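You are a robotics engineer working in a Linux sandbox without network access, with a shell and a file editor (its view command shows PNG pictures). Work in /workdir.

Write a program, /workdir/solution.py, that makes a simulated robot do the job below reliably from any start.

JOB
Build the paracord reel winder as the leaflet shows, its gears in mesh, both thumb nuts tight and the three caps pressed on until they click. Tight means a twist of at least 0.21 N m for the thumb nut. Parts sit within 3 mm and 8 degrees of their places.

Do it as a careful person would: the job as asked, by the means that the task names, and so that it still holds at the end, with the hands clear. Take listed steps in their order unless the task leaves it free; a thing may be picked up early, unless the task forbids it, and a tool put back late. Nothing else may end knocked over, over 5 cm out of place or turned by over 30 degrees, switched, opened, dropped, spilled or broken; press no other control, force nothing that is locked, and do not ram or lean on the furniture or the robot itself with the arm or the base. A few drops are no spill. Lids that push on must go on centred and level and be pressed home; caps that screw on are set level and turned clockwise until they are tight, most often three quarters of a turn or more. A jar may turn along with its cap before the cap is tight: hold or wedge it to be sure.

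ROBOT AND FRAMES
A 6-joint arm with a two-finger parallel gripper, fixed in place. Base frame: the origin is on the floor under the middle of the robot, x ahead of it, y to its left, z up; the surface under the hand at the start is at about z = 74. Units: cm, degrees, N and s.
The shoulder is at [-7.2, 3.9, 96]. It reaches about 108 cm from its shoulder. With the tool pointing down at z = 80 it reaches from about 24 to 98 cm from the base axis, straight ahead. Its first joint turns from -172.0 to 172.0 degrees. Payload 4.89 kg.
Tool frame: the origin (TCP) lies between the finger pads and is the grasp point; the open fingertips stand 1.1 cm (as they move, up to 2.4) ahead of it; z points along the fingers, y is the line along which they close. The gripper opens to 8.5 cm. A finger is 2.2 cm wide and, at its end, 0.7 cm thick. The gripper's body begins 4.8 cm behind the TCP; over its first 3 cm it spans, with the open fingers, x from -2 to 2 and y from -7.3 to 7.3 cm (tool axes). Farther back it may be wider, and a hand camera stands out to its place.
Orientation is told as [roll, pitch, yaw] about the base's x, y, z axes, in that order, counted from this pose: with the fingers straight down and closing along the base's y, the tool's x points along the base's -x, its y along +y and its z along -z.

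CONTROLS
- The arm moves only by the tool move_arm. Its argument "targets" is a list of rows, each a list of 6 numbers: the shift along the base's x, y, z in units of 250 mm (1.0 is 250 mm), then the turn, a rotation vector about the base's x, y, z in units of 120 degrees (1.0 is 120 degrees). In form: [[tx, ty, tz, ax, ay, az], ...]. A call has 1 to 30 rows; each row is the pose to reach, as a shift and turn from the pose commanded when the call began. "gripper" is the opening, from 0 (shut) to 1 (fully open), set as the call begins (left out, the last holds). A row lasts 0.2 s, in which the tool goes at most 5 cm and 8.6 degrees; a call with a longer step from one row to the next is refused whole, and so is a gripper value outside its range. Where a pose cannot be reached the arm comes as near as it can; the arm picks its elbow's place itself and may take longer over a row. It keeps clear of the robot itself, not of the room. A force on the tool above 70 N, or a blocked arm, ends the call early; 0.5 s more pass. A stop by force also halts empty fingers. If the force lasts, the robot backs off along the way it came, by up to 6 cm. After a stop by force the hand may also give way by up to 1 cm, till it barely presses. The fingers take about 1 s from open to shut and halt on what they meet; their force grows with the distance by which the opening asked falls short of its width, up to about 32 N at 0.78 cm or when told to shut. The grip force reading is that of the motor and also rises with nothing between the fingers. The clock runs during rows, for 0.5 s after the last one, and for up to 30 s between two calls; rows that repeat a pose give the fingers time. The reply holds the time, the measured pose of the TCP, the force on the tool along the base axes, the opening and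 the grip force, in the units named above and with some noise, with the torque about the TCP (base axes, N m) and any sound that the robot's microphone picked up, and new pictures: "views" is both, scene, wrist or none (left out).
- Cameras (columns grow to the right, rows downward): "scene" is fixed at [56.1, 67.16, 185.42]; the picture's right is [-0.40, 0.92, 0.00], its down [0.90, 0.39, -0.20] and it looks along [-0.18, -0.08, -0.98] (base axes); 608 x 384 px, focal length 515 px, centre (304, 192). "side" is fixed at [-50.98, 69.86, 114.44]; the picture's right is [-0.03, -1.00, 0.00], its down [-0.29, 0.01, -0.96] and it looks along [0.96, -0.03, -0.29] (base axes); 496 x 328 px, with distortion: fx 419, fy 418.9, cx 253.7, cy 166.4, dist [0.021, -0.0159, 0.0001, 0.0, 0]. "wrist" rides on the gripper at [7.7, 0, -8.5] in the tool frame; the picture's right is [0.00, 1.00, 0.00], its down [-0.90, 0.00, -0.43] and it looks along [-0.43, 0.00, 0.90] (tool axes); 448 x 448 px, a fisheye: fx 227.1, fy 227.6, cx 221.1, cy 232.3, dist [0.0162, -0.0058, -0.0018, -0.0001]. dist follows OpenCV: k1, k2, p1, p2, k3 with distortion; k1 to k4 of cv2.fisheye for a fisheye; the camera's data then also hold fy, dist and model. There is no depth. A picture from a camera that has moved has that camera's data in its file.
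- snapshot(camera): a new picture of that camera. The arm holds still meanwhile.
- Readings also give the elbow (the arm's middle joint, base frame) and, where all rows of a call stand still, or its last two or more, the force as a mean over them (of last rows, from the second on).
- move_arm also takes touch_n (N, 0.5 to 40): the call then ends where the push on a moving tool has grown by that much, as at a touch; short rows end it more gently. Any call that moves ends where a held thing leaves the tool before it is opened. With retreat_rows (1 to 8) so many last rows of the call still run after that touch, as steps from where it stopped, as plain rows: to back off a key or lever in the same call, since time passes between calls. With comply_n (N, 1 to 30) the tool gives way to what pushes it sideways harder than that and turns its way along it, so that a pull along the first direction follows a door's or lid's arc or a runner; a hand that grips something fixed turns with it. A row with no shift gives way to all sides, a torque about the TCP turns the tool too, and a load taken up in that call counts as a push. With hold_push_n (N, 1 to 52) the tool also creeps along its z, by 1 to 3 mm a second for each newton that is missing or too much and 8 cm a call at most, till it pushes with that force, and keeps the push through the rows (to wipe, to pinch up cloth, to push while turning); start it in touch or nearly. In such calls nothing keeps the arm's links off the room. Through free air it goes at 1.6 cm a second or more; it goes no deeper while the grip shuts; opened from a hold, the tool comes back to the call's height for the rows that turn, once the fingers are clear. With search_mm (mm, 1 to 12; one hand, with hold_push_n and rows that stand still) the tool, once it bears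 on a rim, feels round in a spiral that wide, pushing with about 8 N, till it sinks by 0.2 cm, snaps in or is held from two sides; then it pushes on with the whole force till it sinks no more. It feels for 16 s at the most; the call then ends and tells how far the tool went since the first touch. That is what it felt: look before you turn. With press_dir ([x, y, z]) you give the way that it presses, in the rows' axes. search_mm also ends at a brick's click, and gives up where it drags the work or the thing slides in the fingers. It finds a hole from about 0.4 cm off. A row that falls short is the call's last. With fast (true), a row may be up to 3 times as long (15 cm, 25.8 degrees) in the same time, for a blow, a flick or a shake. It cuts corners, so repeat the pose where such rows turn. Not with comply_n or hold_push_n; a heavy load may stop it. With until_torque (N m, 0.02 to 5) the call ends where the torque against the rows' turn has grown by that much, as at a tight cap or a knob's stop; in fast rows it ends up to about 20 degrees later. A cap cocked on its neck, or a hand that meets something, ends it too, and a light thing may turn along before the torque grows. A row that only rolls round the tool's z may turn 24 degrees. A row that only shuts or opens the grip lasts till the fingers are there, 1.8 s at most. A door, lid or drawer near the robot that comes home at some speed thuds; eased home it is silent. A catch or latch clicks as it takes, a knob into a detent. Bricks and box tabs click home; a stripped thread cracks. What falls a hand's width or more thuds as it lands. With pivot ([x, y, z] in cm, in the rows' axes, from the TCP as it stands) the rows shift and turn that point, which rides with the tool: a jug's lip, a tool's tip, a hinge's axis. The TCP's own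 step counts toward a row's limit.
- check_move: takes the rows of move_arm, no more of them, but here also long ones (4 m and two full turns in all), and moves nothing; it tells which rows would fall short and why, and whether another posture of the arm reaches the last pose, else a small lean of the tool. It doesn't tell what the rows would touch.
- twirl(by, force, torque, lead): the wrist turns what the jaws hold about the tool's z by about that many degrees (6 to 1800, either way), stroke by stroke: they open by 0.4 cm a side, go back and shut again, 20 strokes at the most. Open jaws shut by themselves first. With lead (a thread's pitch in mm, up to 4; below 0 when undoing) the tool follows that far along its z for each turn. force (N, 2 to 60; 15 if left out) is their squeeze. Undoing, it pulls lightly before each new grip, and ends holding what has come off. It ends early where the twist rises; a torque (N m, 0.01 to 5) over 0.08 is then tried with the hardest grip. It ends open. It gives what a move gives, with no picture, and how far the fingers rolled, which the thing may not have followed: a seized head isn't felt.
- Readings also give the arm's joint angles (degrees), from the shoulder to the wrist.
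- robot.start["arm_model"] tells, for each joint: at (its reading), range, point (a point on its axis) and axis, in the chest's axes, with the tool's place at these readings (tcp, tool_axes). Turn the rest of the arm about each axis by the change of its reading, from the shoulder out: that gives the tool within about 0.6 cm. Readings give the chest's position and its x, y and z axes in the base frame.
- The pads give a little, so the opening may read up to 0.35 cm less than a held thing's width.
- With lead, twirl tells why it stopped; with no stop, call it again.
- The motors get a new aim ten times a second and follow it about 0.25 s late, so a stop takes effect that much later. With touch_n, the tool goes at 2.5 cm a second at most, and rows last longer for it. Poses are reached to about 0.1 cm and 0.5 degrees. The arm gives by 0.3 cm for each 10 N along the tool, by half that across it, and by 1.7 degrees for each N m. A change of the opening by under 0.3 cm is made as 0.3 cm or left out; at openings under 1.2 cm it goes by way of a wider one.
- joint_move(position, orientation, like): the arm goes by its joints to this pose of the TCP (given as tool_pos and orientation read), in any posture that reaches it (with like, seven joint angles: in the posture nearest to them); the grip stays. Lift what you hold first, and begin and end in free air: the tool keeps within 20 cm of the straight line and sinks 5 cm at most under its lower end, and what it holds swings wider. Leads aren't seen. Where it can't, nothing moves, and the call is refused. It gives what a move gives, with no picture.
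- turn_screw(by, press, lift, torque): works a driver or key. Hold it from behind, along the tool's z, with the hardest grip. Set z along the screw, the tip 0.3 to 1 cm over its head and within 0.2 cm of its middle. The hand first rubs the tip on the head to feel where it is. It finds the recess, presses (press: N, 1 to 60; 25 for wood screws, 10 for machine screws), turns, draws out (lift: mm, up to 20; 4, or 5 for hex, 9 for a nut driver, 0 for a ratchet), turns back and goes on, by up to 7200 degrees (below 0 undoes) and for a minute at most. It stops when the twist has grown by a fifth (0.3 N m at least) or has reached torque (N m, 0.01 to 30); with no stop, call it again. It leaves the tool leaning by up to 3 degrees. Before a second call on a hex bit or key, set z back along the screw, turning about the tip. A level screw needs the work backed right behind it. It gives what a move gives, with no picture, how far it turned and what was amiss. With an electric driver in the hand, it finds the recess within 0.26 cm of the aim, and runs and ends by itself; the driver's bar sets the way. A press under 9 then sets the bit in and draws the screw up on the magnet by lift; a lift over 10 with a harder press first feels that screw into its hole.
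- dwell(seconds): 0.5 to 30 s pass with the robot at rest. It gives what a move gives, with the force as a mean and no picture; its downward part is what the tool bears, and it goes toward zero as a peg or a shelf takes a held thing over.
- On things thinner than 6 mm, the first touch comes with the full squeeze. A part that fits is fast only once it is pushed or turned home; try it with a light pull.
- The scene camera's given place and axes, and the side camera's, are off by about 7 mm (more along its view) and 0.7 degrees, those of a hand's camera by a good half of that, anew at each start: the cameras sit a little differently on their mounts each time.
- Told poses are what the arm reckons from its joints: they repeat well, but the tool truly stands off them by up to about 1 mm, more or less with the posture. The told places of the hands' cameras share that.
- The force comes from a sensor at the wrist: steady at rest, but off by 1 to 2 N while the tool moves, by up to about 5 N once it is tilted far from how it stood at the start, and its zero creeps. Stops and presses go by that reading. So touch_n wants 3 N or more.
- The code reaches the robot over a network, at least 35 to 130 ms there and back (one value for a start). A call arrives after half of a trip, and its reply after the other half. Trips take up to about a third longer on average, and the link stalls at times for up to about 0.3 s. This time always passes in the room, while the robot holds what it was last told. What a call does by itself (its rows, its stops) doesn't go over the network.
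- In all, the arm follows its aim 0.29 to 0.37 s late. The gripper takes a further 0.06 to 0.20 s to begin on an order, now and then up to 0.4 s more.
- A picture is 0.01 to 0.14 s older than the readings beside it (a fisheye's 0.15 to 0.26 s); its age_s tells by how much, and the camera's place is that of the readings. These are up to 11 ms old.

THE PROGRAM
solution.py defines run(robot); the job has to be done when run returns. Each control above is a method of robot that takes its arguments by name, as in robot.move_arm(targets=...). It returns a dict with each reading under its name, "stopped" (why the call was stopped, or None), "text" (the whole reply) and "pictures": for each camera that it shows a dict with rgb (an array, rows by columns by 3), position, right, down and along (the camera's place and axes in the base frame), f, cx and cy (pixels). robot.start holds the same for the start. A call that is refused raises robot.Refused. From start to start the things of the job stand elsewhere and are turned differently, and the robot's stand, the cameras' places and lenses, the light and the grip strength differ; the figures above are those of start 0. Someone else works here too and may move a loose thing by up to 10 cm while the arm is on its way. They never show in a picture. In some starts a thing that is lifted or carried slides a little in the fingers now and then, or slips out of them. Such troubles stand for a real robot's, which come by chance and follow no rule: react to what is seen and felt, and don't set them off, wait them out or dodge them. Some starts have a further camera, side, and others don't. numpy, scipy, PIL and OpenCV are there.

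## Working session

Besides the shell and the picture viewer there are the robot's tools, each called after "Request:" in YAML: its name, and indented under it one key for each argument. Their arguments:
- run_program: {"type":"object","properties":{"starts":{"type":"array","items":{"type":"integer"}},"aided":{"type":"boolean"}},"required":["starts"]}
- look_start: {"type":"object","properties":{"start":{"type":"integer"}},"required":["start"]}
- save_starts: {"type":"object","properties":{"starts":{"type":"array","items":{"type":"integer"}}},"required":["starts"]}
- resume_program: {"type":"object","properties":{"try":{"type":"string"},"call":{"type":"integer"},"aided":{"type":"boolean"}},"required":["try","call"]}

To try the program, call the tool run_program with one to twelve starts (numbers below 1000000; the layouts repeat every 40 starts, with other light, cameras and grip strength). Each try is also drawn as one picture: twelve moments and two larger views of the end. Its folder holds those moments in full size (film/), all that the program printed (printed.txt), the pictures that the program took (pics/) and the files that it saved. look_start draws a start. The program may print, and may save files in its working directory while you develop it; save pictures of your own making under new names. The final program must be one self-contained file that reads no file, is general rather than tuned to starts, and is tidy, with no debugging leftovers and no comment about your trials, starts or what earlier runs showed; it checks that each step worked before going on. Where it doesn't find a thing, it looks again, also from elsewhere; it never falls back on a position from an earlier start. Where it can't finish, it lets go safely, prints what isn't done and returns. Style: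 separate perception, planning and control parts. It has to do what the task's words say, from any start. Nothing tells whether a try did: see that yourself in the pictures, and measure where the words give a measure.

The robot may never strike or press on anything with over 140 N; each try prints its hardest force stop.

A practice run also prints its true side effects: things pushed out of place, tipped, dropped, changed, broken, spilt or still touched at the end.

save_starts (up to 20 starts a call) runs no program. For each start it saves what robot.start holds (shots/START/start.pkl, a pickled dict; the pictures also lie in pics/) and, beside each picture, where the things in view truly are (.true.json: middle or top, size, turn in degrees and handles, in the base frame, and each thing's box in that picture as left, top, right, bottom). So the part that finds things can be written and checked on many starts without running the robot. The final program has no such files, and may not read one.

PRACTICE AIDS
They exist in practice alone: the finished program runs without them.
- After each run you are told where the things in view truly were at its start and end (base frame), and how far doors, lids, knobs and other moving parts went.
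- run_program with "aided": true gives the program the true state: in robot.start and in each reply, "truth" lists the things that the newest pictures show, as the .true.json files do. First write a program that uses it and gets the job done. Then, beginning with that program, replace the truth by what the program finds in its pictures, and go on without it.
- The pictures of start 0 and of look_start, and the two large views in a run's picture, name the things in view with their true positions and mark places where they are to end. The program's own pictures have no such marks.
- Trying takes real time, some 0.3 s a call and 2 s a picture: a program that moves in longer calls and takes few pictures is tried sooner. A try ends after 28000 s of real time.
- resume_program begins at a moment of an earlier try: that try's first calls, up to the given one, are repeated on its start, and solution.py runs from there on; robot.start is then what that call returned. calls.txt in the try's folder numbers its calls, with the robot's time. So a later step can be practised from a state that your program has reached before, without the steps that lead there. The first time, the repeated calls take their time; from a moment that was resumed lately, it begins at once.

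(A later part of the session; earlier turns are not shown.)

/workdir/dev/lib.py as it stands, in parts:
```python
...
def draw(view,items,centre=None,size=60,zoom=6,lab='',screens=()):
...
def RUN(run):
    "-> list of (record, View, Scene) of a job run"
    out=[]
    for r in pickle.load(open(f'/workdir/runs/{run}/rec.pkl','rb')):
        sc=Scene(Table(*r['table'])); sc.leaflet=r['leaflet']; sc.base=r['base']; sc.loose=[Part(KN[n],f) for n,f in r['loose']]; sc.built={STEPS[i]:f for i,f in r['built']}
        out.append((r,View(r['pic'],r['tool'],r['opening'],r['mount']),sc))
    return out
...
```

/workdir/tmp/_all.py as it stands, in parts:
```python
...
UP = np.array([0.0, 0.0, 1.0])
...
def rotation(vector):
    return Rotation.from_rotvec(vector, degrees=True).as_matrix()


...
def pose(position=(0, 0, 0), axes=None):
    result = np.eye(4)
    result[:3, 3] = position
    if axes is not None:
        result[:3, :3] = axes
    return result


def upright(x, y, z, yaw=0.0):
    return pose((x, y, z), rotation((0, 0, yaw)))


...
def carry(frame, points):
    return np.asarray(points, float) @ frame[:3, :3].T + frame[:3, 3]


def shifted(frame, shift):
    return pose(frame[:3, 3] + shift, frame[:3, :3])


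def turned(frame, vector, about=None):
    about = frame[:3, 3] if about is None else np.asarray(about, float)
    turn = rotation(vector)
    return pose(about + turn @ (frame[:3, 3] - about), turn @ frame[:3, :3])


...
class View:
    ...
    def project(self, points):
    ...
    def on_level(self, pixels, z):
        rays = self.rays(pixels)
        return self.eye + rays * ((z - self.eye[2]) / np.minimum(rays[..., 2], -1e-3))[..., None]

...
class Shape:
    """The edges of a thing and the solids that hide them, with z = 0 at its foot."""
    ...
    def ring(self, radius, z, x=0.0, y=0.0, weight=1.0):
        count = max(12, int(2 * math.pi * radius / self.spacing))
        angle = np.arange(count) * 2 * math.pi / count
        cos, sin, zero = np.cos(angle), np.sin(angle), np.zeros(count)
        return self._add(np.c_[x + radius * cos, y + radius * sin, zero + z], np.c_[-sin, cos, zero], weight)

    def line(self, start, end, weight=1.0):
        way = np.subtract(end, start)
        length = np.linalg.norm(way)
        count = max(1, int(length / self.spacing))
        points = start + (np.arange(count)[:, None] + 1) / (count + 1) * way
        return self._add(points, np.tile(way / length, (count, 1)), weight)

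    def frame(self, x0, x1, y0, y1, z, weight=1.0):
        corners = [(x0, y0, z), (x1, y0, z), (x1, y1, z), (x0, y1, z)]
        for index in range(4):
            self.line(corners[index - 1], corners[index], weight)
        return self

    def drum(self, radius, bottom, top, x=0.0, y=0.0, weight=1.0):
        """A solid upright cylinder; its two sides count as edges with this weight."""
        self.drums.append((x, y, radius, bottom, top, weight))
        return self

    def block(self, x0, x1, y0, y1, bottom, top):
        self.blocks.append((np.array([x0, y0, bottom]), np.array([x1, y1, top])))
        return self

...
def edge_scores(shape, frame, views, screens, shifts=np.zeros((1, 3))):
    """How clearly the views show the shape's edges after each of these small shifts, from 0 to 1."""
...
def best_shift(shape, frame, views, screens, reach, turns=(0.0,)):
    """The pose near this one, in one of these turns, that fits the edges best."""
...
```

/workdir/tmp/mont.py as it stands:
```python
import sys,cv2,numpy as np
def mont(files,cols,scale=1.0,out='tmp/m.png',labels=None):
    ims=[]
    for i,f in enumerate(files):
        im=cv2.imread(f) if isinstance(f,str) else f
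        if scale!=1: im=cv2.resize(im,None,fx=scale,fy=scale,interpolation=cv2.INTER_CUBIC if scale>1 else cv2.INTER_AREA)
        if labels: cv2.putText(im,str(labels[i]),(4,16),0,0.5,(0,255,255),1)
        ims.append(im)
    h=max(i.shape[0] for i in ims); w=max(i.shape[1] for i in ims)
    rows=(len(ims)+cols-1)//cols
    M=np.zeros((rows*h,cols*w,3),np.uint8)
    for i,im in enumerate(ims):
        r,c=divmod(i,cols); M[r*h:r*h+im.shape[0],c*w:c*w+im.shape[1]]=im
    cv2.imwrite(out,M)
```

View /workdir/tmp/o.png

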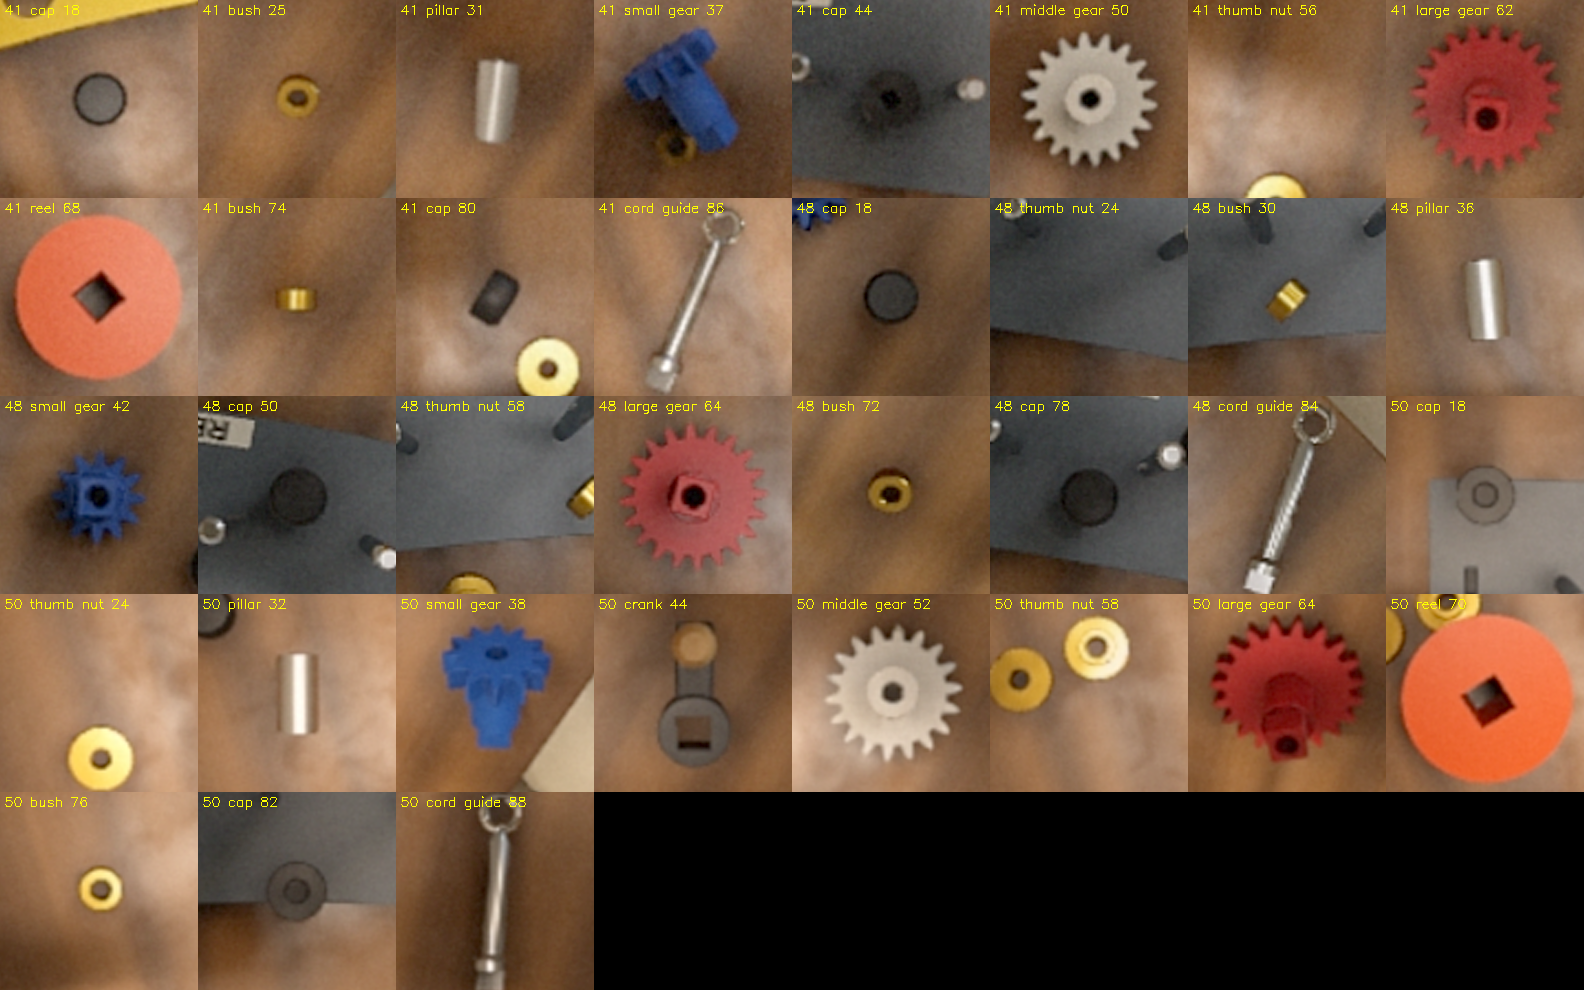

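```bash
cd /workdir && cat > tmp/d2.py <<'E'
exec(open('dev/lib.py').read())
ims=[]
for run,n0,off,size in (('023_start50',58,None,40),('023_start41',80,None,30),('023_start48',84,None,60),('023_start50',82,None,24)):
    R=RUN(run)
    G=[(r,v,sc) for r,v,sc in R if r.get('tag',(0,0,0))[2]==n0]
    for r,v,sc in G:
        c=r['tag'][1]+0.7*UP
        if n0==58: c=G[0][1].on_level(G[0][1].project(c+0.3*UP)+np.array([-8,-15]),75)
        if n0==82: c=c+1.35*UP
        ims.append(draw(v,[],c,size,190/size,lab='%s %s %d'%(run[-2:],r['tag'][0],r['tag'][2]))[:378,:378])
    while len(ims)%4: ims.append(ims[0]*0)
cv2.imwrite('tmp/o.png',np.vstack([np.hstack(ims[i:i+4]) for i in range(0,len(ims),4)]))
E
OMP_NUM_THREADS=1 python3 tmp/d2.py; grep -h "press  ->" runs/02[12]*/log.txt | awk '{print $3}' | tr '\n' ' '
```

```text
0.03 0.02 0.03 0.05 -0.02 -0.01 -0.01 -0.01 -0.00 -0.01 -0.02 -0.00 0.03 0.04 0.05 0.04 -0.01 -0.01 -0.01 -0.02 -0.03 -0.02 -0.01 -0.03 -0.01 0.01 -0.00 0.01 -0.02 -0.01 -0.03 -0.09 -0.08 -0.07 -0.06 -0.00 -0.00 -0.01 0.01 0.01 -0.01 0.01 
```

View /workdir/tmp/o.png

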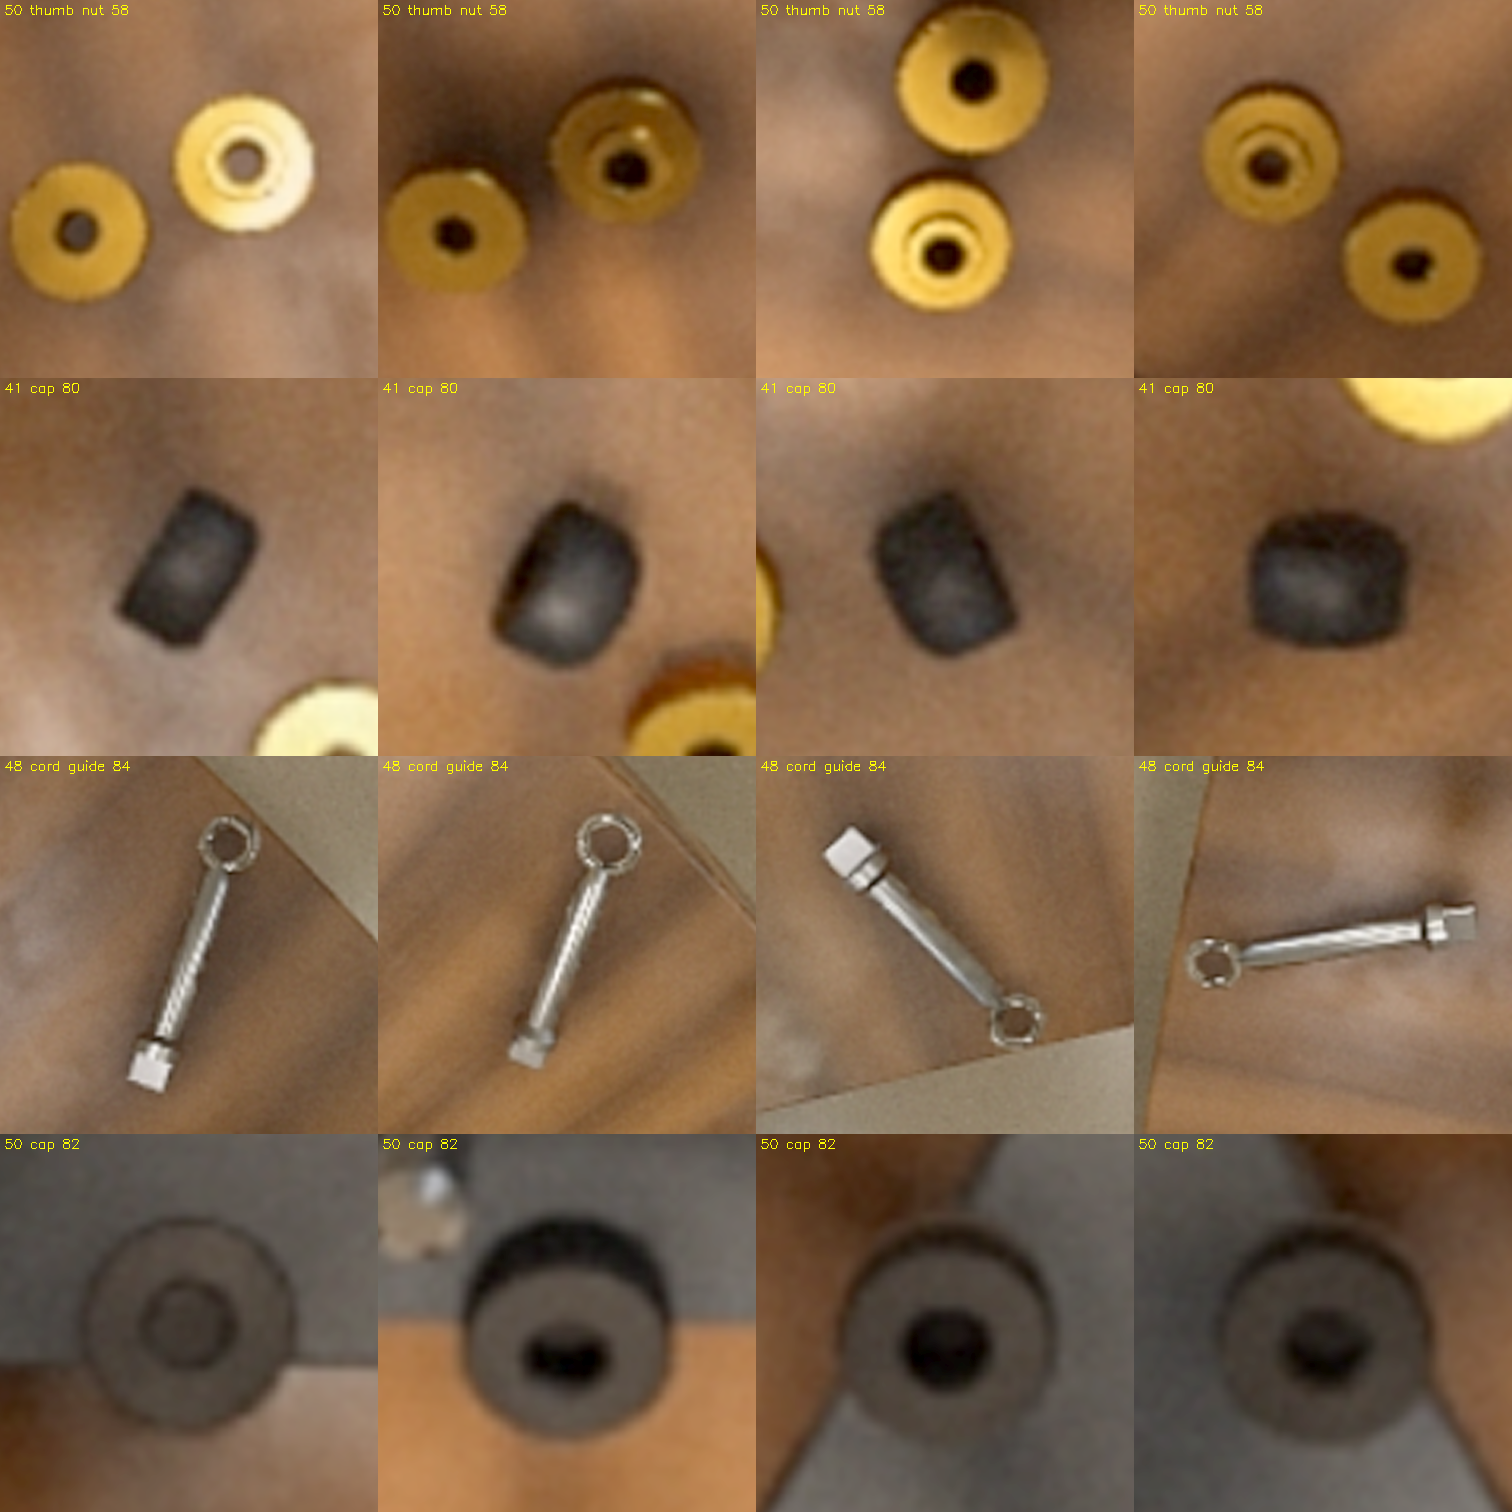

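```bash
cd /workdir && cat > tmp/d3.py <<'E'
exec(open('dev/lib.py').read())
from scipy.optimize import minimize
def group(run,n0): 
    G=[(r,v,sc) for r,v,sc in RUN(run) if r.get('tag',(0,0,0))[2]==n0]; return G,[v for _,v,_ in G]
def sc_(shape,fr,V): return edge_scores(shape,fr,V,[])[0]
ims=[]
# nut
G,V=group('023_start50',58); c=V[0].on_level(V[0].project(G[0][0]['tag'][1]+UP)+np.array([11,-21]),75)
def nut(p):
    return Shape(0.08).ring(p[0],0).ring(p[0],p[1]).ring(p[2],p[1]).ring(p[2],p[3]).ring(p[4],p[3]).drum(p[0],0,p[1]).drum(p[2],p[1],p[3])
fr=best_shift(nut([1.37,1.0,.78,1.4,.42]),upright(c[0],c[1],74),V,[],0.8)
r=minimize(lambda x:-sc_(nut(x[2:]),shifted(fr,(x[0],x[1],0)),V),[0,0,1.37,1.0,.78,1.4,.42],method='Powell',bounds=[(-.2,.2)]*2+[(1.2,1.5),(.7,1.3),(.6,1),(1.2,1.6),(.3,.55)]); print('nut',r.x,r.fun)
ims+=[draw(v,[(nut(r.x[2:]),shifted(fr,(*r.x[:2],0)))],fr[:3,3]+UP,24,8) for v in V]
# guide
def guide(p):
    tw,tt,c0,c1,cr,pr,pt,rc,rr,rw=p
    s=Shape().ring(cr,c1).ring(cr,c0).drum(cr,c0,c1).drum(pr,c1,pt).block(-tt,tt,-tw,tw,0,c0).frame(-tt,tt,-tw,tw,0)
    for x,y in itertools.product((-tt,tt),(-tw,tw)): s.line((x,y,0),(x,y,c0))
    for radius in (rr-rw,rr+rw):
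        eye = [(0.0, radius * x, rc + radius * y) for x, y, _ in map(heading, range(0, 360, 20))]
        for index, corner in enumerate(eye): s.line(eye[index - 1], corner)
    return s
for run,n0 in (('023_start48',84),('023_start41',86),('023_start50',88)):
    G,V=group(run,n0); t=[t for t in G[-1][0]['truth'] if 'guide' in t['name']][0]; print(t)
    p0=[.6,.2,.95,1.35,.79,.47,6.8,7.95,.82,.13]
    rest=pose((0,0,0),rotation((0,93,0)))@upright(0,0,-4.45)
    best=max(((sc_(guide(p0),f,V),f) for f in [best_shift(guide(p0),upright(*t['centre'][:2],74.55,y)@rest,V[:1],[],0.4) for y in range(0,360,3)]),key=lambda a:a[0]); fr=best[1]; mid=carry(fr,(0,0,4.45))
    def F(x): return turned(turned(shifted(fr,x[:3]),x[3]*10*fr[:3,1],mid),(0,0,x[4]*10),mid)
    r=minimize(lambda x:-sc_(guide(x[5:]),F(x),V),[0]*5+p0,method='Powell',bounds=[(-.25,.25)]*5+[(a-d,a+d) for a,d in zip(p0,(.1,.1,.25,.25,.1,.1,.3,.3,.1,.08))]); print('guide',r.x,r.fun,F(r.x)[2,3],np.degrees(np.arccos(F(r.x)[2,2])))
    if run[-2:]=='48': ims+=[draw(v,[(guide(r.x[5:]),F(r.x))],mid,60,3.2) for v in V]
cv2.imwrite('tmp/o.png',np.vstack([np.hstack(ims[i:i+4]) for i in range(0,len(ims),4)]))
E
OMP_NUM_THREADS=1 python3 tmp/d3.py
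```

```text
nut [-0.057 -0.031  1.369  0.92   0.6    1.225  0.446] -0.7124832714521913
{'name': 'cord guide', 'centre': [56.1, 46.5, 74.6], 'size': [1.6, 1.9, 8.9], 'yaw': 104.0, 'tilt': 93, 'foot_top_z': [73.4, 75.9]}
guide [-0.022 -0.019  0.136  0.058 -0.074  0.566  0.143  0.88   1.347  0.694  0.37   6.987  7.894  0.742  0.204] -0.634246770464208 74.96361150959184 93.58498908814845
{'name': 'cord guide', 'centre': [52.6, 38.6, 74.6], 'size': [1.6, 1.9, 8.9], 'yaw': -98.0, 'tilt': 93, 'foot_top_z': [73.4, 75.8]}
guide [-0.039  0.042  0.045  0.031  0.029  0.573  0.18   0.847  1.418  0.694  0.37   7.043  7.764  0.747  0.058] -0.570411045288983 74.85137841017502 93.30822555229248
{'name': 'cord guide', 'centre': [32.5, 74.1, 74.6], 'size': [1.6, 1.9, 8.9], 'yaw': -105.0, 'tilt': 93, 'foot_top_z': [73.6, 75.7]}
guide [ 0.009 -0.028  0.154  0.042 -0.079  0.565  0.177  0.843  1.384  0.71   0.37   6.976  7.879  0.742  0.195] -0.6255041118035441 74.96905261940115 93.4192089337543
```

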